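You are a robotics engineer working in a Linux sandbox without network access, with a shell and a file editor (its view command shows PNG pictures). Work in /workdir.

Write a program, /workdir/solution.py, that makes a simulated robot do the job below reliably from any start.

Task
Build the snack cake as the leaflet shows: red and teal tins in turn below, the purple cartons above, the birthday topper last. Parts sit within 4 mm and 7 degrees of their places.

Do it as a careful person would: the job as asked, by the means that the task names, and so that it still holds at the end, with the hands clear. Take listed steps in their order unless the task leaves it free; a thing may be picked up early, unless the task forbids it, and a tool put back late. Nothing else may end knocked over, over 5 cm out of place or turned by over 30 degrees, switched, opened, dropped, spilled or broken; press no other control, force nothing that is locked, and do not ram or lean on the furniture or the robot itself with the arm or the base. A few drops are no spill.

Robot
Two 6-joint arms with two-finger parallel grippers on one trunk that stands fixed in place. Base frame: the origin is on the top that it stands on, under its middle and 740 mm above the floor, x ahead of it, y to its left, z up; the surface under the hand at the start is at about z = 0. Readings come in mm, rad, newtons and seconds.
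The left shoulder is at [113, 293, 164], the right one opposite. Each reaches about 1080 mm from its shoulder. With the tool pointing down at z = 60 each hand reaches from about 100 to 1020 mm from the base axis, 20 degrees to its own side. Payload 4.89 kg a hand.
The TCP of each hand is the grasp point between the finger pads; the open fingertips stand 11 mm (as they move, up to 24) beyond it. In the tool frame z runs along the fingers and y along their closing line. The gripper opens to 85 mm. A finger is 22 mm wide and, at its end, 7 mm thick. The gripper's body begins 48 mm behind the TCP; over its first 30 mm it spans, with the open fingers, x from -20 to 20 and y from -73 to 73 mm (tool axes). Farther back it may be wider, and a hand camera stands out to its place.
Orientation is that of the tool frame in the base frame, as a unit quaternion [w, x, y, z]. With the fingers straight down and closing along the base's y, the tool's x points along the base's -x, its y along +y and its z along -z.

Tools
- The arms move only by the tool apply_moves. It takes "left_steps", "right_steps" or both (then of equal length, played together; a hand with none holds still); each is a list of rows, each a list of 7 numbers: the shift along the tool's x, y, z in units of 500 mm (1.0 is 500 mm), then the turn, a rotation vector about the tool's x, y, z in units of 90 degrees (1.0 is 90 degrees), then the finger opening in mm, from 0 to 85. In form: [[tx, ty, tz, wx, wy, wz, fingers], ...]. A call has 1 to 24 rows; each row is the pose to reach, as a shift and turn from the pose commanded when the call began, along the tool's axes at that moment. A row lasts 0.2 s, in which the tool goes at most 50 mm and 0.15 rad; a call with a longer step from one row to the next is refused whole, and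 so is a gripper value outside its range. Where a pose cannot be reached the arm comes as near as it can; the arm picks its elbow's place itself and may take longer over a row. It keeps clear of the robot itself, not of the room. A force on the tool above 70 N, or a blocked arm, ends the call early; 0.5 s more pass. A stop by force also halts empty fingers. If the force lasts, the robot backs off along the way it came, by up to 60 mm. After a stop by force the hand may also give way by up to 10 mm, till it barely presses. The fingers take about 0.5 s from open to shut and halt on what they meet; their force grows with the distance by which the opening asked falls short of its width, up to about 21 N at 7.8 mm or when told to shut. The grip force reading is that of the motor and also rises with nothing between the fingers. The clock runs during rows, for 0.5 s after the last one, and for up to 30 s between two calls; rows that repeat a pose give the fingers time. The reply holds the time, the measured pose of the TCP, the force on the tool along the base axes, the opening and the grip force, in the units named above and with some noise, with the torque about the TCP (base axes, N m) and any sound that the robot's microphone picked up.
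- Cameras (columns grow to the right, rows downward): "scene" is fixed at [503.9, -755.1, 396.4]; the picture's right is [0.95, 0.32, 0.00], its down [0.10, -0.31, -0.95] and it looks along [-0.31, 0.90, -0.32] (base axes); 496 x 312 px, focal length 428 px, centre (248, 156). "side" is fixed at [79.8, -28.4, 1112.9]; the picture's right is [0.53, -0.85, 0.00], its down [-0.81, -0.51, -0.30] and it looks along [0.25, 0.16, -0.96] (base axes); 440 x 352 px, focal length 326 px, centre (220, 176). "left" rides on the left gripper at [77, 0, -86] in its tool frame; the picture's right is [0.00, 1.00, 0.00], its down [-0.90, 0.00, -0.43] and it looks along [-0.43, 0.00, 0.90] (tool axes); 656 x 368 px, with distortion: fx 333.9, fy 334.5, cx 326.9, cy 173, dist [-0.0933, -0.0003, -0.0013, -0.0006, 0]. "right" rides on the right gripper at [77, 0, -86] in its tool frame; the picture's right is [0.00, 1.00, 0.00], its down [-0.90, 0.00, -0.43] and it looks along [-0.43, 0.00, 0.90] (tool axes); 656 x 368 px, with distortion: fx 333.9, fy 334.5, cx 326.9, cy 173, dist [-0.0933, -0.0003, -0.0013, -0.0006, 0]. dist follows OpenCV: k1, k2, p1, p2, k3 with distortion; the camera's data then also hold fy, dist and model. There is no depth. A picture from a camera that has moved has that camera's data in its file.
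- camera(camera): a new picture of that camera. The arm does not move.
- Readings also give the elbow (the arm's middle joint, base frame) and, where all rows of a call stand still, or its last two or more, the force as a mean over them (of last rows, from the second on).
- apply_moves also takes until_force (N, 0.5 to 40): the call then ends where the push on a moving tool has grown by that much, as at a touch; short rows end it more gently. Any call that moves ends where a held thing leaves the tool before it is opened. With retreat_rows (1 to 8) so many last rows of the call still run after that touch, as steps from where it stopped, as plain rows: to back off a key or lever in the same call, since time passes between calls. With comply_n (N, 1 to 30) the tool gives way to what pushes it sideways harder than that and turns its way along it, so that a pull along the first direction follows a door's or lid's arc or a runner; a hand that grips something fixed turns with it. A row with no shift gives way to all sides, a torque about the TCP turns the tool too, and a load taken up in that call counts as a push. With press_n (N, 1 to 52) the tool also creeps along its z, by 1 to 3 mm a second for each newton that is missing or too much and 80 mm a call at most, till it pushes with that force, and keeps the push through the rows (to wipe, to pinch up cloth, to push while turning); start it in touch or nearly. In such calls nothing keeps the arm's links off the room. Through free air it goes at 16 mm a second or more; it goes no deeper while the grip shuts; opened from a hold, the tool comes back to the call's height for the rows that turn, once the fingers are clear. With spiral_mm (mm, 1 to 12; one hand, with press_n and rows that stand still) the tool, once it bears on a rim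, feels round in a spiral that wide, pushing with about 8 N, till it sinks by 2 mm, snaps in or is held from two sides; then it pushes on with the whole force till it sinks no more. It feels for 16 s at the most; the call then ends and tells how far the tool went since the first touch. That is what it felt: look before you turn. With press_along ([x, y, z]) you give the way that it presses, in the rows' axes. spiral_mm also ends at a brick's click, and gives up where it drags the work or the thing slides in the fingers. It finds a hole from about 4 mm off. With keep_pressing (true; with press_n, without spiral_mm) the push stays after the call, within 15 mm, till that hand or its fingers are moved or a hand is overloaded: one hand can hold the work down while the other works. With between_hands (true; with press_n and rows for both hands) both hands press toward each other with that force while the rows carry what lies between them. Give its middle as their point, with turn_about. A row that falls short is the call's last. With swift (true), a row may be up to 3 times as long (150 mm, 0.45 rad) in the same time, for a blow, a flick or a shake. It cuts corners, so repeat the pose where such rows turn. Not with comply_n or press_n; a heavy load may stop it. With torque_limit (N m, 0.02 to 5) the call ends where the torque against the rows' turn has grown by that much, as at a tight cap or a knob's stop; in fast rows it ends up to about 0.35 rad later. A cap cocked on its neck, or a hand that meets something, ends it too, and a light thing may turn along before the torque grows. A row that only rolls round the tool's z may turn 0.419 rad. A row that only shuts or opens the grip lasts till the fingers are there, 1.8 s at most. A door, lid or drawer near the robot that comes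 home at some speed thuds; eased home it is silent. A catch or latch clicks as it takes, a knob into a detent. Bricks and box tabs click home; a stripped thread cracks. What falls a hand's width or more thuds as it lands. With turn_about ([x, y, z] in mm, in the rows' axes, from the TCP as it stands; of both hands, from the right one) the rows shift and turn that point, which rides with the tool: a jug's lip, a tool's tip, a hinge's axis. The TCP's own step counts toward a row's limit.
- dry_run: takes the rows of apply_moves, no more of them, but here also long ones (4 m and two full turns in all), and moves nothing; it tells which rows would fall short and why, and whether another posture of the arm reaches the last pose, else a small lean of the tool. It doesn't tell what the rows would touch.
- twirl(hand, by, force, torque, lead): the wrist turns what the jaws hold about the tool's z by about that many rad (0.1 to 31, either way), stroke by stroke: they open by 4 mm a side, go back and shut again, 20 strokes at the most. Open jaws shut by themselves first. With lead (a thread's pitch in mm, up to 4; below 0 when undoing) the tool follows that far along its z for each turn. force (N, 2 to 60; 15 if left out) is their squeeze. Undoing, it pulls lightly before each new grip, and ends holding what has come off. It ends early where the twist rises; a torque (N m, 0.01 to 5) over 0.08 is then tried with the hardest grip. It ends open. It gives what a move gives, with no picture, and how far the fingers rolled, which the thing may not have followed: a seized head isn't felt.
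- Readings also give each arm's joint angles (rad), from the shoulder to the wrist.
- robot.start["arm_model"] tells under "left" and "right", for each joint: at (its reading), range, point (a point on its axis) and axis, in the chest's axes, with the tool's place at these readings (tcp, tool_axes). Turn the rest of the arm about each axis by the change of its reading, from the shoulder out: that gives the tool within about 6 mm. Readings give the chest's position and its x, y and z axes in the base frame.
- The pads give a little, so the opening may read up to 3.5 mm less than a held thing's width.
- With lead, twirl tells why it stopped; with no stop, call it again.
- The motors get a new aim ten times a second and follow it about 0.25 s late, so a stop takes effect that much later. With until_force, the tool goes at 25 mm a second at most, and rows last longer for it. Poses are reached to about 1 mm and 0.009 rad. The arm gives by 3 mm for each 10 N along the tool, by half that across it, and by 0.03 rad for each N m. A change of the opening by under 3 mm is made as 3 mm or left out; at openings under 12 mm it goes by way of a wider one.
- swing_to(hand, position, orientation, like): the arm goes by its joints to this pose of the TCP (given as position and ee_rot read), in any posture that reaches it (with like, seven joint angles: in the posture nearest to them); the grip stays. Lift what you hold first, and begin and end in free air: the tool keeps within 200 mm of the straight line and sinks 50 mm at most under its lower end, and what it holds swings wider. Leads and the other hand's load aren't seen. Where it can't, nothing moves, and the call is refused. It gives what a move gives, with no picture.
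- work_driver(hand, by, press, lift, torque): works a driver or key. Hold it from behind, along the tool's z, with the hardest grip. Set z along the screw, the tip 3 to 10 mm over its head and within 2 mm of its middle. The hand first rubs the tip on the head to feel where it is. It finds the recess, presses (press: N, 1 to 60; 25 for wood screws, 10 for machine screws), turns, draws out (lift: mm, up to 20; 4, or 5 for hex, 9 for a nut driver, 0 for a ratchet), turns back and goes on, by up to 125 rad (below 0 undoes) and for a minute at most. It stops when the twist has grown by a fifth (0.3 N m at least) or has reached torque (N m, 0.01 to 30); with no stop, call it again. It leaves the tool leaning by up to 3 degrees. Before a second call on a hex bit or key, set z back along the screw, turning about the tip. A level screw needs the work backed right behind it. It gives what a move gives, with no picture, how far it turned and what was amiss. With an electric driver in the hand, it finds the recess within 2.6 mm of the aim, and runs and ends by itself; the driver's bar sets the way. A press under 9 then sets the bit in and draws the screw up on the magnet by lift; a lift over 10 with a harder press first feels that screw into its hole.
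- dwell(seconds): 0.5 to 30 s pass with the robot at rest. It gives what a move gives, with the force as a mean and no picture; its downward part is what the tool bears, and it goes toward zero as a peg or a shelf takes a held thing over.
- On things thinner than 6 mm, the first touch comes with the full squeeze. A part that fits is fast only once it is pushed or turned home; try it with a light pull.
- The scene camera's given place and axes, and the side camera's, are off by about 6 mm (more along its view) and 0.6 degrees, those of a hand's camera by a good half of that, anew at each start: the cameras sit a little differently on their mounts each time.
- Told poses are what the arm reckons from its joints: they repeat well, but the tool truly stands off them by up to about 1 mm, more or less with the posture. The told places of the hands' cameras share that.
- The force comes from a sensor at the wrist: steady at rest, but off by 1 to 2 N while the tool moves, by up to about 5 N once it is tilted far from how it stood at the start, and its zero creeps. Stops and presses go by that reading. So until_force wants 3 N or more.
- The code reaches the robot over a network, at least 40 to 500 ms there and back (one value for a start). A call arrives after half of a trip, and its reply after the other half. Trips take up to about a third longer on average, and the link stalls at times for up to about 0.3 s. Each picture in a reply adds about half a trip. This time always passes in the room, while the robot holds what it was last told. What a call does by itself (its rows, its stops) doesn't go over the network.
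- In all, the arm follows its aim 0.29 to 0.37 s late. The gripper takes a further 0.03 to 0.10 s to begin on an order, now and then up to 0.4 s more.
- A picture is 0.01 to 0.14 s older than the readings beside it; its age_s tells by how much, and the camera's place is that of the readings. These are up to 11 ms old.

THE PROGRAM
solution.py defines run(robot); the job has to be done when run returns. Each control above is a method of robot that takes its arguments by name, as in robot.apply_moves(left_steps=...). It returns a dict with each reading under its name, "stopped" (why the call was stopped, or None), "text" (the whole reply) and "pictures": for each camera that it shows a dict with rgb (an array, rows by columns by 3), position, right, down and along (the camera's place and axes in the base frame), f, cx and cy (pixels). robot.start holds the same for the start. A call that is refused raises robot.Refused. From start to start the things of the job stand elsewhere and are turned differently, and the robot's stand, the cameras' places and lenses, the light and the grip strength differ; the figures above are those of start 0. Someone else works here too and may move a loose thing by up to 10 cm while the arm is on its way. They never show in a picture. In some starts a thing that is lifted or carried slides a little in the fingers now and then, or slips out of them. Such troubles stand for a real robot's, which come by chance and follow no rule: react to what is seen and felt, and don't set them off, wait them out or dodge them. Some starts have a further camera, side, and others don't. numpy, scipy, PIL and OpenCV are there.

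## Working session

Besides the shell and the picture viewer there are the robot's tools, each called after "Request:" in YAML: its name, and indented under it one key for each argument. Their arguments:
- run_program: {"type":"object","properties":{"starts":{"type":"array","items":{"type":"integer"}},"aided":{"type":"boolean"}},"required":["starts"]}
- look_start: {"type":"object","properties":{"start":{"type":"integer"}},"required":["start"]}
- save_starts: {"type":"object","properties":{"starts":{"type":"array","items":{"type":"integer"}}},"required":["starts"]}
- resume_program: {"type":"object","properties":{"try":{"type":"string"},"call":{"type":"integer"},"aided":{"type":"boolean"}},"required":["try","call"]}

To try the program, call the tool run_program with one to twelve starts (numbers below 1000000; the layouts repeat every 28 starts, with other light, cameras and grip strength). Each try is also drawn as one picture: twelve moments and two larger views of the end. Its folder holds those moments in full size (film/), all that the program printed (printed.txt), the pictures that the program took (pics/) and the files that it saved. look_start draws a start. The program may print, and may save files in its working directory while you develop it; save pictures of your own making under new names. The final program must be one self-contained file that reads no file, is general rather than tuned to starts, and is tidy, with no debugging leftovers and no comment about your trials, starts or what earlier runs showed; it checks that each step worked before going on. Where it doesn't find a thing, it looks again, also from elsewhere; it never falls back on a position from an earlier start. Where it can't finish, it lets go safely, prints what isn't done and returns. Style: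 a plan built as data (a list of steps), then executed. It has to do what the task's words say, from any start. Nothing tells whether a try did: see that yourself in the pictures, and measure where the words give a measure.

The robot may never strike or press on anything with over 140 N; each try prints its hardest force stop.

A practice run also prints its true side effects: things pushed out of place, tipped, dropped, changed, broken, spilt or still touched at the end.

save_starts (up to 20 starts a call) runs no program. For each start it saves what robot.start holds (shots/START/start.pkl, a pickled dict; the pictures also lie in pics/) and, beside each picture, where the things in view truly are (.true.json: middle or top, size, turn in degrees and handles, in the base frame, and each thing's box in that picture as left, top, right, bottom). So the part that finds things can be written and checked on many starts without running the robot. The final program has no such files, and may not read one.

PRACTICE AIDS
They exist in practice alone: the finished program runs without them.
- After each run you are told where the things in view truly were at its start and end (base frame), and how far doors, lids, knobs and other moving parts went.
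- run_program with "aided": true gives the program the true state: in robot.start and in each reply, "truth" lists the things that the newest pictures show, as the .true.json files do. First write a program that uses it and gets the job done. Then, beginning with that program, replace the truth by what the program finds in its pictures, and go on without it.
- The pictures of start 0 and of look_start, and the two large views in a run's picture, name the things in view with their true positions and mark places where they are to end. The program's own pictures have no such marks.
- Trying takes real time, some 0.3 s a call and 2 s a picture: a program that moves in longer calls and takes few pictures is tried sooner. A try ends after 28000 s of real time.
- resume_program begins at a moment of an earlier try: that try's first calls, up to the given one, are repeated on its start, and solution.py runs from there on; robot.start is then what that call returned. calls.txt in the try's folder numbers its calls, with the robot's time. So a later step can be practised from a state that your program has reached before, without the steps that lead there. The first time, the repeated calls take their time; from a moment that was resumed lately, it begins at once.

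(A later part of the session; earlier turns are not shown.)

View /tmp/a.png

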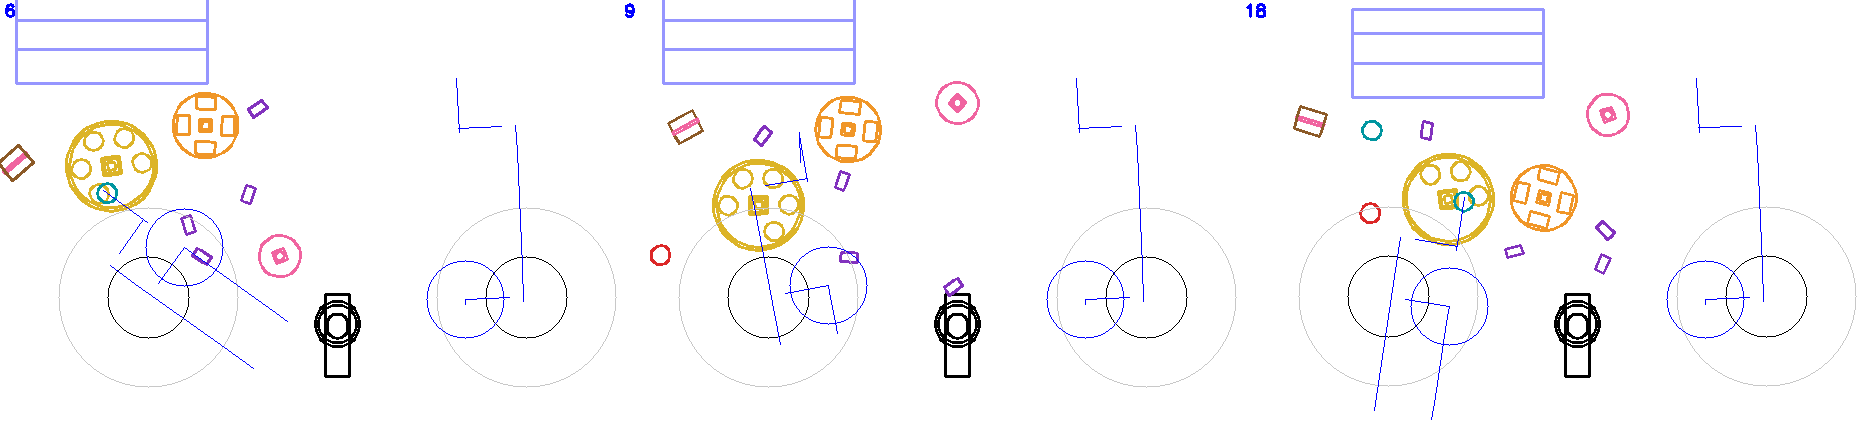

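```bash
cd /workdir && wc -l src/* dev/* && cat build.sh && cat src/00_head.py src/10_maths.py src/20_parts.py src/30_body.py
```

```text
      12 src/00_head.py
      57 src/10_maths.py
     144 src/20_parts.py
     116 src/30_body.py
     261 src/40_vision.py
     114 src/45_find.py
      81 src/47_track.py
     340 src/50_arm.py
      64 src/60_grips.py
     179 src/70_cell.py
      32 src/80_plan.py
     307 src/90_build.py
    3790 dev/a.png
      28 dev/a.py
      13 dev/a.txt
   15270 dev/b.png
      32 dev/b.txt
      33 dev/explib.py
       2 dev/geo0.pkl
     118 dev/geo0.py
      25 dev/kin0.py
      21 dev/lay.py
    2590 dev/lay0.png
    2357 dev/lay1.png
      33 dev/load.py
       9 dev/near.py
    3764 dev/o.png
      28 dev/ortho.py
      17 dev/plot.py
       7 dev/r_head.py
   13186 dev/scene0.png
      13 dev/sdata.py
   12591 dev/side0.png
      11 dev/sq_sum.py
      20 dev/sum.py
      17 dev/t2.py
      11 dev/t_cam.py
      11 dev/t_dry.py
      21 dev/t_find.py
      19 dev/t_fit.py
      13 dev/t_miss.py
      45 dev/t_plan.py
      22 dev/t_self.py
      28 dev/t_track.py
      20 dev/util.py
      15 dev/why.py
      43 dev/x_aid.py
      20 dev/x_dry.py
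      30 dev/x_house.py
      22 dev/x_mast.py
      15 dev/x_probe.py
      49 dev/x_sq.py
      14 dev/x_sq2.py
       3 dev/x_survey.py
   56083 total
#!/bin/bash
# usage: build.sh [extra dev file]; joins src/*.py (and the extra file) into solution.py
cd /workdir
python - "$@" <<'P'
import glob,sys
parts=[open(f).read().strip('\n') for f in sorted(glob.glob('src/[0-9]*.py'))+sys.argv[1:]]
open('solution.py','w').write('\n\n\n'.join(parts)+'\n')
P
python -m py_compile solution.py && wc -l solution.py
"""Builds the snack cake that the leaflet shows."""
import copy
import heapq
import itertools
import math
from dataclasses import dataclass, field, replace

import cv2
import numpy as np
from numpy.linalg import norm
from scipy import ndimage
from scipy.spatial.transform import Rotation
# ---------------------------------------------------------------- poses

UP = np.array([0.0, 0.0, 1.0])


def spin(axis, degrees):
    return Rotation.from_euler(axis, degrees, degrees=True).as_matrix()


def pose(at=(0, 0, 0), turn=None):
    """A 4 x 4 pose from a place (mm) and a rotation matrix."""
    T = np.eye(4)
    T[:3, 3] = at
    if turn is not None:
        T[:3, :3] = turn
    return T


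def inverse(T):
    return pose(-T[:3, :3].T @ T[:3, 3], T[:3, :3].T)


def carried(T, points):
    return points @ T[:3, :3].T + T[:3, 3]


def shifted(T, by):
    return pose(T[:3, 3] + by, T[:3, :3])


def nudged(T, delta):
    """T shifted by delta[:3] and turned about its own origin by delta[3:]."""
    return pose(T[:3, 3] + delta[:3], Rotation.from_rotvec(delta[3:]).as_matrix() @ T[:3, :3])


def change(A, B):
    """The nudge that takes pose A to pose B."""
    return np.r_[B[:3, 3] - A[:3, 3], Rotation.from_matrix(B[:3, :3] @ A[:3, :3].T).as_rotvec()]


def between(A, B, step=8.0):
    """Poses along the straight way from A to B, both included."""
    delta = change(A, B)
    count = int(max(norm(delta[:3]), 150 * norm(delta[3:])) / step) + 1
    return [nudged(A, delta * k / count) for k in range(count + 1)]


def heading(T):
    return math.degrees(math.atan2(T[1, 0], T[0, 0]))


def lean(T):
    return math.degrees(math.acos(np.clip(T[2, 2], -1, 1)))


def wrapped(angle, period=360.0):
    return (angle + period / 2) % period - period / 2
# ---------------------------------------------------------------- shapes of the things

@dataclass(eq=False)
class Solid:
    """A box, or a cylinder along its own z; with a bore it is an open socket."""
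    round: bool
    half: np.ndarray
    frame: np.ndarray
    paint: tuple = ("dark", "dark")
    bore: np.ndarray = None

    def moved(self, T):
        return Solid(self.round, self.half, T @ self.frame, self.paint, self.bore)

    def distance(self, points):
        """Signed distance of points from the filled solid."""
        p = np.abs((points - self.frame[:3, 3]) @ self.frame[:3, :3])
        if self.round:
            d = np.stack([np.hypot(p[:, 0], p[:, 1]) - self.half[0], p[:, 2] - self.half[2]], 1)
        else:
            d = p - self.half
        return norm(np.maximum(d, 0), axis=1) + np.minimum(d.max(1), 0)

    def skin(self, step=12.0):
        """Points on the outline of the solid."""
        x, y, z = (np.linspace(-h, h, int(2 * h / step) + 2) for h in self.half)
        if self.round:
            angles = np.linspace(0, 2 * np.pi, int(6.3 * self.half[0] / step) + 4, endpoint=False)
            ring = self.half[0] * np.c_[np.cos(angles), np.sin(angles)]
        else:
            ring = [(a, b) for a in x for b in y if abs(a) == x[-1] or abs(b) == y[-1]]
        return carried(self.frame, np.array([(a, b, c) for a, b in ring for c in z]))


def box(width, depth, z0, z1, paint="dark", at=None, bore=None, is_round=False):
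    frame = (pose() if at is None else at) @ pose((0, 0, (z0 + z1) / 2))
    paint = (paint, paint) if isinstance(paint, str) else paint
    bore = None if bore is None else np.array([*bore, z1 - z0]) / 2
    return Solid(is_round, np.array([width, depth, z1 - z0]) / 2, frame, paint, bore)


def drum(diameter, z0, z1, paint="dark", at=None, bore=None):
    return box(diameter, diameter, z0, z1, paint, at, bore and (bore, bore), True)


def around(radius, angle, z=0.0):
    return pose(turn=spin("z", angle)) @ pose((radius, 0, z))


@dataclass(eq=False)
class Kind:
    """A sort of thing. Its frame lies in the middle of its foot, z up.

    looks: its coloured solids; hull: the solids that hands keep clear of;
    tell: the solid by whose colour it is found;
    period: the turn about z after which it looks the same (0: any);
    holds: (turn of the closing line from y, width, height of the pads' middle);
    rests: the poses, besides upright, in which it can lie on the table;
    tilt: the hand's lean about its closing line that shows the held thing best;
    faced: it has a front that should keep facing the same way;
    soft: a hard grip would dent it;
    foot: the height of its frame as it stands ready.
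    """
    name: str
    looks: list
    hull: list
    tell: Solid
    period: float
    holds: tuple = ()
    rests: tuple = ()
    tilt: float = 0.0
    faced: bool = False
    soft: bool = False
    foot: float = 0.0


def on_side(axis, degrees, half_width, half_length):
    return pose((0, 0, half_width), spin(axis, degrees)) @ pose((0, 0, -half_length))


def tin(colour):
    looks = [drum(41.4, 0, 10, "white"), drum(41.4, 10, 76.5, colour),
             drum(41.4, 76.5, 82.7, "white"), drum(41.7, 82.7, 89, colour)]
    return Kind(colour + " tin", looks, [drum(42, 0, 89)], drum(42, 10, 89, colour), 0,
                ((0, 42, 75),), (on_side("y", 90, 21, 44.5),), soft=True)


DISC = ("gold", "pink")
TIN_ANGLES, CARTON_ANGLES = range(0, 360, 60), range(0, 360, 90)
TOPPER_DISC = pose((0, 0, 72), spin("x", 90))
SHEET = pose(turn=spin("y", 27)) @ pose((2, 0, 0))

BOARD = Kind(
    "board",
    [drum(199.6, 0, 16, DISC), box(39, 39, 16, 38.3, "white", bore=(31.4, 31.4))]
    + [drum(49.4, 16, 28.3, "white", around(68, a), 43.3) for a in TIN_ANGLES],
    [drum(200, 0, 16), drum(186, 16, 28), box(39, 39, 16, 38)],
    drum(200, 12, 16, "gold"), 180)
PILLAR = Kind(
    "pillar", [box(30, 30, 0, 90, "white"), box(15.8, 15.8, 90, 101, "wood")],
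    [box(30, 30, 0, 90), box(16, 16, 90, 104)], box(16, 16, 90, 103, "wood"), 90,
    ((0, 30, 76),), (on_side("y", 90, 15, 52),))
RED_TIN, TEAL_TIN = tin("red"), tin("teal")
MIDDLE_TIER = Kind(
    "middle tier",
    [drum(144, 0, 6, DISC), box(26, 26, 6, 70, "white"), box(15.8, 15.8, 70, 80, "wood")]
    + [box(27.1, 43.3, 6, 16.1, "white", around(50, a), (21.3, 37.1)) for a in CARTON_ANGLES],
    [drum(144, 0, 6), box(26, 26, 6, 70), box(16, 16, 70, 83)]
    + [box(27, 43, 6, 16, at=around(50, a)) for a in CARTON_ANGLES],
    drum(144, 2, 6, "gold"), 90, ((0, 26, 52),))
CARTON = Kind(
    "carton", [box(35.7, 19.6, 0, 62, "purple")], [box(36, 20, 0, 62)],
    box(36, 20, 0, 62, "purple"), 180, ((0, 20, 48), (90, 36, 48)),
    (on_side("y", 90, 18, 31), on_side("x", 90, 10, 31)), soft=True)
TOP_TIER = Kind(
    "top tier", [drum(92, 0, 6, DISC), box(26, 26, 6, 21, "white"), drum(19.8, 21, 44.3, "pink")],
    [drum(92, 0, 6), box(26, 26, 6, 21), drum(20, 21, 44)], drum(92, 2, 6, "gold"), 90,
    ((0, 26, 27),))
TOPPER = Kind(
    "topper", [drum(63.8, -2.3, 2.3, "yellow", TOPPER_DISC), drum(5, 0, 41, "wood")],
    [drum(64, -2.5, 2.5, at=TOPPER_DISC), drum(5, 0, 41)],
    drum(64, -2.5, 2.5, "gold", TOPPER_DISC), 180, ((0, 5, 84),), tilt=-30, faced=True, foot=5)
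HOLDER = Kind("holder", [box(60, 50, 0, 30, "wood")], [box(60, 50, 0, 30)], None, 180)
TOPPER_IN_HOLDER = replace(TOPPER, looks=TOPPER.looks + [box(60, 50, -5, 25, "wood")])
LEAFLET = Kind(
    "leaflet", [box(2, 420, 0, 297, "paper", SHEET)],
    [box(6, 424, 0, 299, at=SHEET), box(120, 424, 0, 140, at=pose((135, 0, 0)))],
    box(2, 420, 0, 297, "paper", SHEET), 360)


@dataclass(eq=False)
class Thing:
    kind: Kind
    pose: np.ndarray

    def solids(self, which):
        return [s.moved(self.pose) for s in getattr(self.kind, which)]


def assembly(parts):
    """The kind of a board with parts on it; these are things in the board's frame."""
    return replace(BOARD, name="cake", period=360,
                   looks=[solid for part in parts for solid in part.solids("looks")],
                   hull=[solid for part in parts for solid in part.solids("hull")])
# ---------------------------------------------------------------- the robot's body

UPPER_ARM, FOREARM, WRIST_OFFSET, WRIST_LINK, HAND_LENGTH = 425.0, 392.0, 134.0, 100.0, 242.0
TOOL_DOWN = np.diag([-1.0, 1.0, -1.0])
CAMERA = pose((76.8, 0, -87.1), spin("y", -25.486) @ spin("z", 90))
WIDE_OPEN, PAD_LENGTH = 85.0, 37.5
SHOULDER, UPPER, LOWER, WRIST, HAND = range(5)
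RODS = np.array([(SHOULDER, 60, 4), (SHOULDER, 87, 3), (UPPER, 52, 9), (UPPER, 84, 3),
                 (LOWER, 64, 3), (LOWER, 42, 10), (LOWER, 54, 3),
                 (WRIST, 48, 4), (WRIST, 46, 5), (WRIST, 43, 5)])
ROD_LIMBS, ROD_RADII, ROD_BEADS = RODS.T
MAST = drum(66, 40, 700, at=pose((0, 0, 90), spin("y", -15)))
MAST_FOOT = [drum(100, 0, 47), drum(84, 47, 80), box(182, 52, 78, 100, at=pose((-26, 0, 0))),
             drum(46, 0, 40, at=pose((0, 0, 90), spin("y", -15)))]


def fingertip(gap):
    """How far the fingertips stand beyond the TCP at this opening."""
    return min(24.0, math.sqrt(57.15 ** 2 - (gap / 2 - 4.9) ** 2) - 32.0)


def hand_beads(gap):
    """Spheres (x, y, z, radius; tool frame) that cover the hand."""
    tip, inner = fingertip(gap), gap / 2
    knuckle, elbow = np.array([inner + 26, tip - 47]), np.array([57 + gap / 10, -62 - gap / 3.5])
    finger = [(x, inner + y, tip - z, 0) for x in (-11, -4, 4, 11)
              for y, z in ((0, 0), (7, 0), (13, 7), (0, 12), (13, 20), (0, 25), (14, 33))]
    for x in (-7, 7):
        finger += [(x, inner + 8, tip - 43, 7), (x, inner + 17, tip - 45, 7)]
        finger += [(x, *(knuckle + (elbow - knuckle) * k / 4), 8) for k in range(5)]
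        finger += [(1.7 * x, (inner + 21) / 2, (tip - 125) / 2, 8)]
    body = [(0, y, z, 21) for y in (-22, 0, 22) for z in (-68, -88)]
    body += [(0, 0, -122, 42), (80, 0, -98, 22), (55, 0, -112, 12), (-43, 0, -94, 18),
             (-43, 0, -110, 18)]
    return np.array(finger + [(x, -y, z, r) for x, y, z, r in finger] + body, float)


def finger_solids(gap):
    """The fingers as they stand in the hand camera's way (tool frame)."""
    tip, solids = fingertip(gap), []
    for side in (-1, 1):
        solids += [box(24, 14, tip - 40, tip + 1, at=pose((0, side * (gap / 2 + 6.5), 0))),
                   box(40, 44, tip - 80, tip - 37, at=pose((0, side * (gap / 2 + 15), 0)))]
    return solids


def rod_distance(points, a, b):
    """Distance of points (n, m, 3) from the segments a-b (n, 3)."""
    p, d = points - a[:, None], (b - a)[:, None]
    t = np.clip((p * d).sum(2) / (d * d).sum(2), 0, 1)
    return norm(p - t[..., None] * d, axis=2)


class Linkage:
    """Kinematics of one arm; the left one is the mirror image of the right one."""

    def __init__(self, model, chest):
        self.shoulder = np.array(model["point"][0]) + chest
        self.mirror = np.array([1.0, model["axis"][0][2], 1.0])
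        self.limits = np.delete(np.array(model["range"]), 2, 0) + (0.04, -0.04)
        at = pose((*self.shoulder[:2], 0))
        self.foot = [drum(186, 0, 100, at=at), drum(164, 100, 245, at=at)]
        self.berth = drum(440, 100, 700, at=at)

    def joints(self, poses):
        """Joint angles (n, 6) for tool poses; rows of nan where there are none."""
        T = np.asarray(poses).reshape(-1, 4, 4)
        R = T[:, :3, :3] * self.mirror * self.mirror[:, None]
        wrist = (T[:, :3, 3] - self.shoulder) * self.mirror - HAND_LENGTH * R[:, :, 2]
        with np.errstate(invalid="ignore"):
            radial = np.sqrt(wrist[:, 0] ** 2 + wrist[:, 1] ** 2 - WRIST_OFFSET ** 2)
            pan = np.arctan2(wrist[:, 1], wrist[:, 0]) - np.arctan2(WRIST_OFFSET, radial)
            c, s, R = np.cos(pan)[:, None], np.sin(pan)[:, None], R @ TOOL_DOWN
            x, y, z = c * R[:, 0] + s * R[:, 1], c * R[:, 1] - s * R[:, 0], R[:, 2]
            pitch, roll = np.arctan2(x[:, 2], z[:, 2]), np.arcsin(-y[:, 2])
            out = radial - WRIST_LINK * np.cos(pitch)
            up = wrist[:, 2] + WRIST_LINK * np.sin(pitch)
            bend = np.arccos((out ** 2 + up ** 2 - UPPER_ARM ** 2 - FOREARM ** 2)
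                             / (2 * UPPER_ARM * FOREARM))
            lift = np.arctan2(out, up) - np.arctan2(FOREARM * np.sin(bend),
                                                    UPPER_ARM + FOREARM * np.cos(bend))
        q = np.c_[pan, lift, bend, lift + bend - pitch, np.pi / 2 - roll,
                  -np.arctan2(y[:, 0], y[:, 1])]
        fine = ((q > self.limits[:, 0]) & (q < self.limits[:, 1])).all(1)
        q[~(fine & (bend > 0.3) & (abs(roll) < 1.15) & (radial > 50))] = np.nan
        return q

    def layout(self, q):
        """Tool poses (n, 4, 4) and the ends of the arm's rods (n, 10, 2, 3) for joint angles."""
        pan, lift, bend, wrist1, wrist2, wrist3 = np.atleast_2d(q).T[:, :, None]
        pitch = lift + bend - wrist1
        out = np.c_[np.cos(pan), np.sin(pan), 0 * pan]
        side = np.cross(UP, out)
        R = Rotation.from_euler("z", pan) * Rotation.from_euler(
            "YXZ", np.c_[pitch, np.pi / 2 - wrist2, -wrist3])
        R = R.as_matrix() @ TOOL_DOWN
        elbow = UPPER_ARM * (np.sin(lift) * out + np.cos(lift) * UP)
        wrist = elbow + FOREARM * (np.sin(lift + bend) * out + np.cos(lift + bend) * UP)
        ahead, knee = np.cos(pitch) * out - np.sin(pitch) * UP, wrist + WRIST_OFFSET * side
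        hub, along = knee + WRIST_LINK * ahead, R[:, :, 2]
        upper = [136 * side + share * elbow for share in (0, 0.14, 0.86, 1)]
        lower = [7 * side + elbow + share * (wrist - elbow) for share in (0, 0.2, 0.85, 1)]
        rods = [(38 * side, upper[0]), *zip(upper, upper[1:]), *zip(lower, lower[1:]),
                (wrist + 40 * side, knee), (knee - 10 * ahead, knee + 110 * ahead),
                (hub - 30 * along, hub + 100 * along)]
        T = np.tile(np.eye(4), (len(R), 1, 1))
        T[:, :3, :3] = R * self.mirror * self.mirror[:, None]
        T[:, :3, 3] = (hub + HAND_LENGTH * along) * self.mirror + self.shoulder
        return T, np.array(rods).transpose(2, 0, 1, 3) * self.mirror + self.shoulder


def rod_beads(rods):
    """Centres (n, m, 3), radii and limbs of spheres that cover the rods."""
    rod = np.repeat(np.arange(len(RODS)), ROD_BEADS)
    t = np.concatenate([np.linspace(0, 1, n) for n in ROD_BEADS])[:, None]
    return rods[:, rod, 0] * (1 - t) + rods[:, rod, 1] * t, ROD_RADII[rod], ROD_LIMBS[rod]
```

```bash
cd /workdir && cat src/50_arm.py src/60_grips.py
```

```text
# ---------------------------------------------------------------- moving the arms

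ROOM_FROM, ROOM_TO = np.array([-330, -720, -99]), np.array([672, 1100, 690])
TRAVEL_ROOM, SNUG_ROOM, CLUTTER_HEIGHT = 14.0, 2.0, 102.0
LIMB_ROOM, SELF_ROOM = np.array([2.0, 4, 10, 10]), 12.0
FIRM_SQUEEZE, SOFT_SQUEEZE, SPARE_OPENING = 8.0, 3.0, 14.0
FELT, LIGHT_GRIP, STRONG_HAND, RECOGNISED = 0.45, 1.9, 27.0, 0.27
JOINT_WEIGHTS = np.array([50, 40, 30, 20, 20, 8])
AIM_GRAIN = np.array([0.6, 0.6, 0.6, 0.005, 0.005, 0.005])


class Trouble(Exception):
    """Something did not go as it should; the message says what."""


def nearest(solids, centres, radii, cap=40.0):
    """Distance, up to cap, of spheres (n, m, 3) with radii (m) from the nearest solid."""
    points, radii = centres.reshape(-1, 3), np.tile(radii, len(centres))
    gaps = np.full(len(points), cap)
    for solid in solids:
        extent = abs(solid.frame[:3, :3]) @ solid.half + cap
        near = np.flatnonzero(abs(points[:, 2] - solid.frame[2, 3]) < extent[2] + radii)
        near = near[(abs(points[near, :2] - solid.frame[:2, 3]) - extent[:2]).max(1) < radii[near]]
        gaps[near] = np.minimum(gaps[near], solid.distance(points[near]) - radii[near])
    return gaps.reshape(centres.shape[:2])


def stretch(start, goal):
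    """Close-set postures on the joints' straight way from start to goal."""
    return np.linspace(start, goal, int(abs(goal - start) @ JOINT_WEIGHTS) + 2)


def rod(a, b, radius):
    x, y, z = b - a
    turn = Rotation.from_euler("ZY", (math.atan2(y, x), math.atan2(math.hypot(x, y), z)))
    return drum(2 * radius, -radius, norm(b - a) + radius, at=pose(a, turn.as_matrix()))


class Arm:
    """One arm with its hand and camera. While it carries load, grip is the load's pose in it."""

    def __init__(self, cell, side):
        self.cell, self.side = cell, side
        self.linkage = Linkage(cell.reading["arm_model"][side], cell.reading["chest position"])
        self.camera, self.views, self.misses = Camera(), [], []
        self.aim, self.opening, self.span = self.pose, WIDE_OPEN, WIDE_OPEN
        self.load = self.grip = self.portrait = self.strength = None
        self.tracked = False

    def read(self, name):
        return np.array(self.cell.reading[f"{self.side}_{name}"], float)

    @property
    def pose(self):
        turn = Rotation.from_quat(np.roll(self.read("ee_rot"), -1))
        return pose(self.read("position"), turn.as_matrix())

    @property
    def joints(self):
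        return np.delete(self.read("joint angles"), 2)

    @property
    def gap(self):
        return float(np.clip(self.read("finger_gap"), 0, WIDE_OPEN))

    @property
    def other(self):
        return next(arm for arm in self.cell.arms if arm.side != self.side)

    def solids(self, q):
        tools, rods = self.linkage.layout(q)
        return ([rod(*ends, radius + SELF_ROOM) for ends, radius in zip(rods[0], ROD_RADII)]
                + [box(190, 180, -150, 35, at=tools[0] @ pose((20, 0, 0)))])

    def room(self, q, gap=None, cargo=None, ignore=None, alone=False, floor=0.0):
        """For each posture: the room between the hand, with its cargo points, and the things.

        It is negative where the arm would come too near anything else, or can't get there.
        With alone, the other arm is taken to have made way.
        """
        result, real = np.full(len(q), -99.0), ~np.isnan(q).any(1)
        if not real.any():
            return result
        tools, rods = self.linkage.layout(q[real])
        centres, radii, limb = rod_beads(rods)
        hand = hand_beads(self.span if gap is None else gap)
        if cargo is not None:
            hand = np.vstack([hand, np.c_[cargo, np.zeros(len(cargo))]])
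        placed = hand[:, :3] @ tools[:, :3, :3].transpose(0, 2, 1) + tools[:, None, :3, 3]
        centres, radii = np.hstack([centres, placed]), np.r_[radii, hand[:, 3]]
        limb = np.r_[limb, np.full(len(hand), HAND)]
        things = [solid for thing in self.cell.things if thing not in (ignore, self.load)
                  for solid in thing.solids("hull")]
        gaps = np.minimum(nearest(things, centres, radii),
                          centres[..., 2] - radii - floor * (limb == HAND))
        spare = [gaps[:, limb < HAND] - LIMB_ROOM[limb[limb < HAND]],
                 np.minimum(centres - ROOM_FROM, ROOM_TO - centres).min(2) - radii]
        other = self.other.linkage.foot + (
            [self.other.linkage.berth] if alone else self.other.solids(self.other.joints))
        for body, far in ((self.cell.fixtures + other, limb >= UPPER), (self.linkage.foot, limb >= WRIST)):
            spare.append(nearest(body, centres[:, far], radii[far]) - SELF_ROOM)
        for k in np.flatnonzero(ROD_LIMBS < WRIST):
            far = limb >= max(ROD_LIMBS[k] + 2, WRIST)
            apart = rod_distance(centres[:, far], rods[:, k, 0], rods[:, k, 1])
            spare.append(apart - radii[far] - ROD_RADII[k] - SELF_ROOM)
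        spare = np.hstack(spare).min(1)
        result[real] = np.where(spare < 0, spare, gaps[:, limb == HAND].min(1))
        return result

    def cargo(self):
        if self.load is None:
            return None
        return carried(self.grip, np.vstack([s.skin() for s in self.load.kind.hull]))

    def travel_room(self, q):
        """The room for travelling, which is done above anything that may stand on the table."""
        return self.room(q, cargo=self.cargo(), floor=CLUTTER_HEIGHT)

    def advance(self, start, goal):
        """The postures on the joints' straight way from start to goal, as far as it is free."""
        q = stretch(start, goal)
        room = self.travel_room(q)
        escape = room[0] - 1 + np.arange(len(q)) if room[0] < 0 else np.inf
        blocked = room < np.minimum(TRAVEL_ROOM, escape)
        blocked |= np.isnan(self.linkage.joints(self.linkage.layout(q)[0])).any(1)
        return q[:blocked.argmax()] if blocked.any() else q

    def joins(self, start, goal):
        way = self.advance(start, goal)
        return len(way) > 0 and np.allclose(way[-1], goal)

    def detour(self, starts, goals):
        """Postures that lead from one of starts to one of goals, by two growing random trees."""
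        rng, trees = np.random.default_rng(0), ([[q] for q in starts], [[q] for q in goals])

        def grow(tree, target):
            path = min(tree, key=lambda p: abs(p[-1] - target) @ JOINT_WEIGHTS)
            way = self.advance(path[-1], target)
            if len(way) > 1:
                tree.append(path + [way[-1] if np.allclose(way[-1], target) else way[len(way) // 2]])
                return tree[-1]
            return path

        for k in range(300):
            target = starts[-1] + rng.random(6) * (goals[-1] - starts[-1]) + rng.normal(0, 0.4, 6)
            one = grow(trees[k % 2], target)
            two = grow(trees[1 - k % 2], one[-1])
            if np.allclose(one[-1], two[-1]):
                path = (one + two[-2::-1])[::-1 if k % 2 else 1]
                for index in range(len(path) - 2, 0, -1):
                    if self.joins(path[index - 1], path[index + 1]):
                        del path[index]
                return path
        raise Trouble(f"the {self.side} arm has no free way")

    def exits(self, start):
        """Postures straight above or else behind a pose, from which the hand can travel."""
        for way, cargo in ((UP, None), (-start[:3, 2], self.cargo())):
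            q = self.linkage.joints([shifted(start, far * way) for far in range(0, 330, 10)])
            room = self.room(q, cargo=cargo)
            passable = np.cumprod((room >= np.minimum(SNUG_ROOM, room[0] - 1 + np.arange(len(q))))
                                  & (room > -99)) > 0
            free = q[passable & (self.travel_room(q) >= TRAVEL_ROOM)]
            if len(free):
                return free
        return q[:1] if -99 < room[0] < 0 else q[:0]

    def free_pans(self):
        """The range through which the shoulder can turn without brushing a thing."""
        q = np.tile(self.joints, (120, 1))
        q[:, 0] = np.linspace(*self.linkage.limits[0], len(q))
        centres, radii, limb = rod_beads(self.linkage.layout(q)[1])
        things = [solid for thing in self.cell.things for solid in thing.solids("hull")]
        low = limb == SHOULDER
        shut = q[nearest(things, centres[:, low], radii[low]).min(1) < LIMB_ROOM[SHOULDER], 0]
        now = self.joints[0]
        return max(shut[shut < now - 0.06], default=-9), min(shut[shut > now + 0.06], default=9)

    def route(self, start, goal):
        """Legs between two poses: straight out, across by the joints, and straight in."""
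        starts, goals = self.exits(start), self.exits(goal)
        if not (len(starts) and len(goals)):
            raise Trouble(f"the {self.side} arm can't reach")
        heights = [self.linkage.layout(q)[0][:, 2, 3] for q in (starts, goals)]
        for height in (0, max(heights[0][0], heights[1][0]), 220, 270, 320, 360):
            path = [q[abs(z - height).argmin()] for q, z in zip((starts, goals), heights)]
            if self.joins(*path):
                break
        else:
            path = self.detour(starts[::3], goals[::3])
        legs = [list(self.linkage.layout(stretch(a, b))[0]) for a, b in zip(path, path[1:])]
        return [between(start, legs[0][0]), *legs, between(legs[-1][-1], goal)]

    def play(self, poses, **options):
        """Runs one row for each pose; returns why the call was stopped, if it was."""
        steps = [change(pose(), inverse(self.aim) @ T) for T in poses]
        rows = [[*map(float, np.r_[s[:3] / 500, s[3:] / (np.pi / 2)]), max(float(self.opening), 0.0)]
                for s in steps]
        try:
            self.cell.reading = self.cell.robot.apply_moves(**{self.side + "_steps": rows}, **options)
        except self.cell.robot.Refused as refusal:
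            raise Trouble(f"a move was refused: {refusal}") from refusal
        stopped = self.cell.reading["stopped"]
        self.aim = self.pose if stopped or "press_n" in options else poses[-1]
        return stopped

    def follow(self, legs, pace=42.0, **options):
        """Goes along legs of close-set poses, coming to rest at the end of each.

        Returns whether it got to the end; only with until_force it may stop before.
        """
        rows, last = [], self.aim
        for leg in legs:
            if len(leg) < 2 or abs(change(leg[0], leg[-1]) * (1, 1, 1, 99, 99, 99)).max() < 0.01:
                continue
            for here, ahead in zip(leg, leg[1:]):
                step = change(last, ahead)
                if norm(step[:3]) > pace or norm(step[3:]) > min(pace / 80, 0.14):
                    rows, last = rows + [here], here
            rows, last = rows + [leg[-1]] * 3, leg[-1]
        for k in range(0, len(rows), 21):
            stopped = self.play(rows[k:k + 21], **options)
            if stopped and "until_force" in options:
                log("  stop", k, stopped[:90])
                return False
            if stopped:
                raise Trouble(f"the {self.side} arm was stopped: {stopped}")
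        off = change(self.pose, self.aim)
        self.aim = nudged(self.pose, np.clip(off, -AIM_GRAIN, AIM_GRAIN))
        if norm(off[:3]) > 4 or norm(off[3:]) > 0.04:
            self.misses.append(last)
            raise Trouble(f"the {self.side} arm fell short")
        return True

    def go(self, goal):
        self.follow(self.route(self.aim, goal))

    def open_among(self, poses):
        return np.array(poses)[self.travel_room(self.linkage.joints(poses)) >= TRAVEL_ROOM]

    def go_to_any(self, goals):
        """Goes to the first of the poses that is free and has a free way."""
        for goal in self.open_among(goals)[:4]:
            try:
                legs = self.route(self.aim, goal)
            except Trouble:
                continue
            return self.follow(legs)
        raise Trouble(f"the {self.side} arm has no free place to go")

    def make_way(self, poses):
        """Goes up and aside if it is near where the other arm will be at these tool poses."""
        busy = self.other.linkage.joints([*poses, self.other.aim])
        busy = busy[~np.isnan(busy).any(1)]
        busy = [*busy, *(busy + np.roll(busy, 1, 0)) / 2]
        solids = [solid for q in busy for solid in self.other.solids(q)]
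        out = 90 * np.sign(self.linkage.shoulder[1])
        goals = [pose((*self.linkage.shoulder[:2], 330)) @ around(radius, out * share)
                 @ pose(turn=TOOL_DOWN) for radius in (400, 500) for share in np.arange(-0.2, 1.1, 0.15)]
        q = np.vstack([self.joints, self.linkage.joints(goals)])
        centres, radii, _ = rod_beads(self.linkage.layout(np.nan_to_num(q))[1])
        hand = np.array([T[:3, 3] for T in [self.aim] + goals])[:, None]
        apart = nearest(solids, np.hstack([centres, hand]), np.r_[radii, 100], 150).min(1)
        merit = apart - 30 * abs(q - q[0])[:, 0]
        if apart[0] < 120 and np.nanmax(merit[1:]) > merit[0]:
            self.go_to_any([goals[k] for k in np.argsort(-merit[1:])])

    def glide(self, goals, pace=25.0, **options):
        """Goes straight from each pose to the next."""
        legs = [between(a, b, min(8.0, pace / 3)) for a, b in zip([self.aim, *goals], goals)]
        return self.follow(legs, pace, **options)

    def withdraw(self):
        """Lifts the hand from among the things."""
        for q in self.exits(self.aim)[:1]:
            self.glide(self.linkage.layout(q)[0], 42)

    def fingers(self, opening):
        self.opening = opening
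        self.play([self.aim] * 2)
        self.span = self.gap

    def gauge(self):
        """Shuts the empty fingers to learn how hard they grip."""
        self.fingers(0)
        self.strength = float(self.read("grasp_force"))
        self.fingers(WIDE_OPEN)

    def close_on(self, width, soft):
        """Grips what is between the fingers.

        They creep up on a soft thing. A weak hand then squeezes; a strong one would crush it so.
        """
        if soft:
            strong, under = self.strength > STRONG_HAND, 1.0
            for attempt in range(10):
                self.fingers(width - under)
                force = self.read("grasp_force")
                log("  touch", under, self.gap, force)
                if force > (LIGHT_GRIP - attempt / 12 if strong else FELT):
                    break
                under += 0.25 if force < FELT else 0.08
                self.fingers(width + 4)
            if not strong and self.holds():
                self.fingers(self.opening - SOFT_SQUEEZE)
        else:
            self.fingers(width - FIRM_SQUEEZE)
        log("  gap", self.gap, self.read("grasp_force"))
        if not self.holds() or abs(self.gap + 1 - width) > 3.5:
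            raise Trouble("the fingers did not close on it")

    def holds(self):
        return self.read("grasp_force") > FELT and self.gap > 2

    def let_go(self):
        self.load = None
        self.fingers(min(self.gap + SPARE_OPENING, WIDE_OPEN))

    def outlook(self):
        """A view with nothing but the fingers in it, to judge where to look from."""
        picture = self.cell.robot.start["pictures"][self.side]
        return View(picture, self.camera, self.gap, np.zeros((0, 4)))

    def look(self):
        """Takes a picture with this hand's camera, and measures in it how the load is held."""
        beads = []
        for arm in self.cell.arms:
            centres, radii, _ = rod_beads(arm.linkage.layout(arm.joints)[1])
            beads.append(np.c_[centres[0], radii + 8])
        hand = hand_beads(self.other.gap)
        beads.append(np.c_[carried(self.other.pose, hand[:, :3]), hand[:, 3] + 8])
        picture = self.cell.robot.camera(camera=self.side)["pictures"][self.side]
        self.views.append(View(picture, self.camera, self.gap, np.vstack(beads)))
        if self.load:
            grip, score = self.portrait.match(self.views[-1], self.grip, self.cell.besides(self.load))
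            log("  load", score, change(self.grip, grip), self.read("grasp_force"))
            self.tracked = score > RECOGNISED
            self.grip = grip if self.tracked else self.grip
            self.load.pose = self.views[-1].tool @ self.grip
        return self.views[-1]
# ---------------------------------------------------------------- choosing grips

@dataclass
class Grasp:
    """A way to take a thing: tool is the tool's pose in the thing's frame."""
    cost: float
    arm: Arm
    thing: Thing
    tool: np.ndarray
    width: float
    seat: np.ndarray = None


def alike(kind):
    """The turns about its z that leave a kind looking the same."""
    return [pose(turn=spin("z", a)) for a in range(0, 360, int(kind.period) or 15)]


def holds(kind, tilt):
    """(cost, tool pose in the thing's frame, width) of the holds with this tilt, either way."""
    for (turn, width, height), lean_by, back in itertools.product(
            kind.holds, {tilt, -tilt}, (0, 5, 10)):
        tool = pose((0, 0, height), spin("z", turn) @ TOOL_DOWN @ spin("y", lean_by))
        tool = tool @ pose((0, 0, PAD_LENGTH / 2 - fingertip(width) - back))
        yield (tilt + 3 * abs(lean_by - kind.tilt)) / 15 + back / 5, tool, width


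def strain(arm, tools, width, thing, pans):
    """How awkward it is to stand at each tool pose and to work the fingers there."""
    tools = np.array(tools)
    q = arm.linkage.joints(tools)
    q[(q[:, 0] < pans[0]) | (q[:, 0] > pans[1])] = np.nan
    room = arm.room(q, width + SPARE_OPENING, alone=True)
    left = room >= SNUG_ROOM
    room[left] = np.minimum(room[left], arm.room(q[left], width, ignore=thing, alone=True))
    cost = 12 / np.maximum(room, 1) + (q[:, 5] / 2.2) ** 4 + (q[:, 2] - 1.8) ** 2
    cost += np.maximum(-tools[:, 1, 3] * np.sign(arm.linkage.shoulder[1]), 0) / 150
    for miss in arm.misses:
        cost += 20 * (norm((tools - miss)[:, :3] * (1, 1, 1, 0.02), axis=(1, 2)) < 0.8)
    return np.where(room >= SNUG_ROOM, cost, np.inf)


def grasps(arms, thing, seat):
    """The ways for one of the arms to take a thing and to set it on seat, the best first."""
    kind, found = thing.kind, []
    turns, pans = alike(kind), {arm: arm.free_pans() for arm in arms}
    swing = np.array([[abs(wrapped(heading(seat @ b) - heading(thing.pose @ a))) for b in turns]
                      for a in turns])
    swing = swing / 180 + 20 * kind.faced * (swing > 90)
    for tilt in range(0, 90, 15):
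        for (cost, tool, width), arm in itertools.product(holds(kind, tilt), arms):
            taking = strain(arm, [thing.pose @ t @ tool for t in turns], width, thing, pans[arm])
            if taking.min() == np.inf:
                continue
            setting = strain(arm, [seat @ t @ tool for t in turns], width, None, pans[arm])
            total = cost + taking[:, None] + setting + swing
            a, b = np.unravel_index(total.argmin(), total.shape)
            if total[a, b] < np.inf:
                found.append(Grasp(total[a, b], arm, thing, turns[a] @ tool, width,
                                   seat @ turns[b] @ inverse(turns[a])))
        found.sort(key=lambda grasp: grasp.cost)
        while found and found[0].cost < 3 + min(cost for cost, _, _ in holds(kind, tilt + 15)):
            yield found.pop(0)
    yield from found
```

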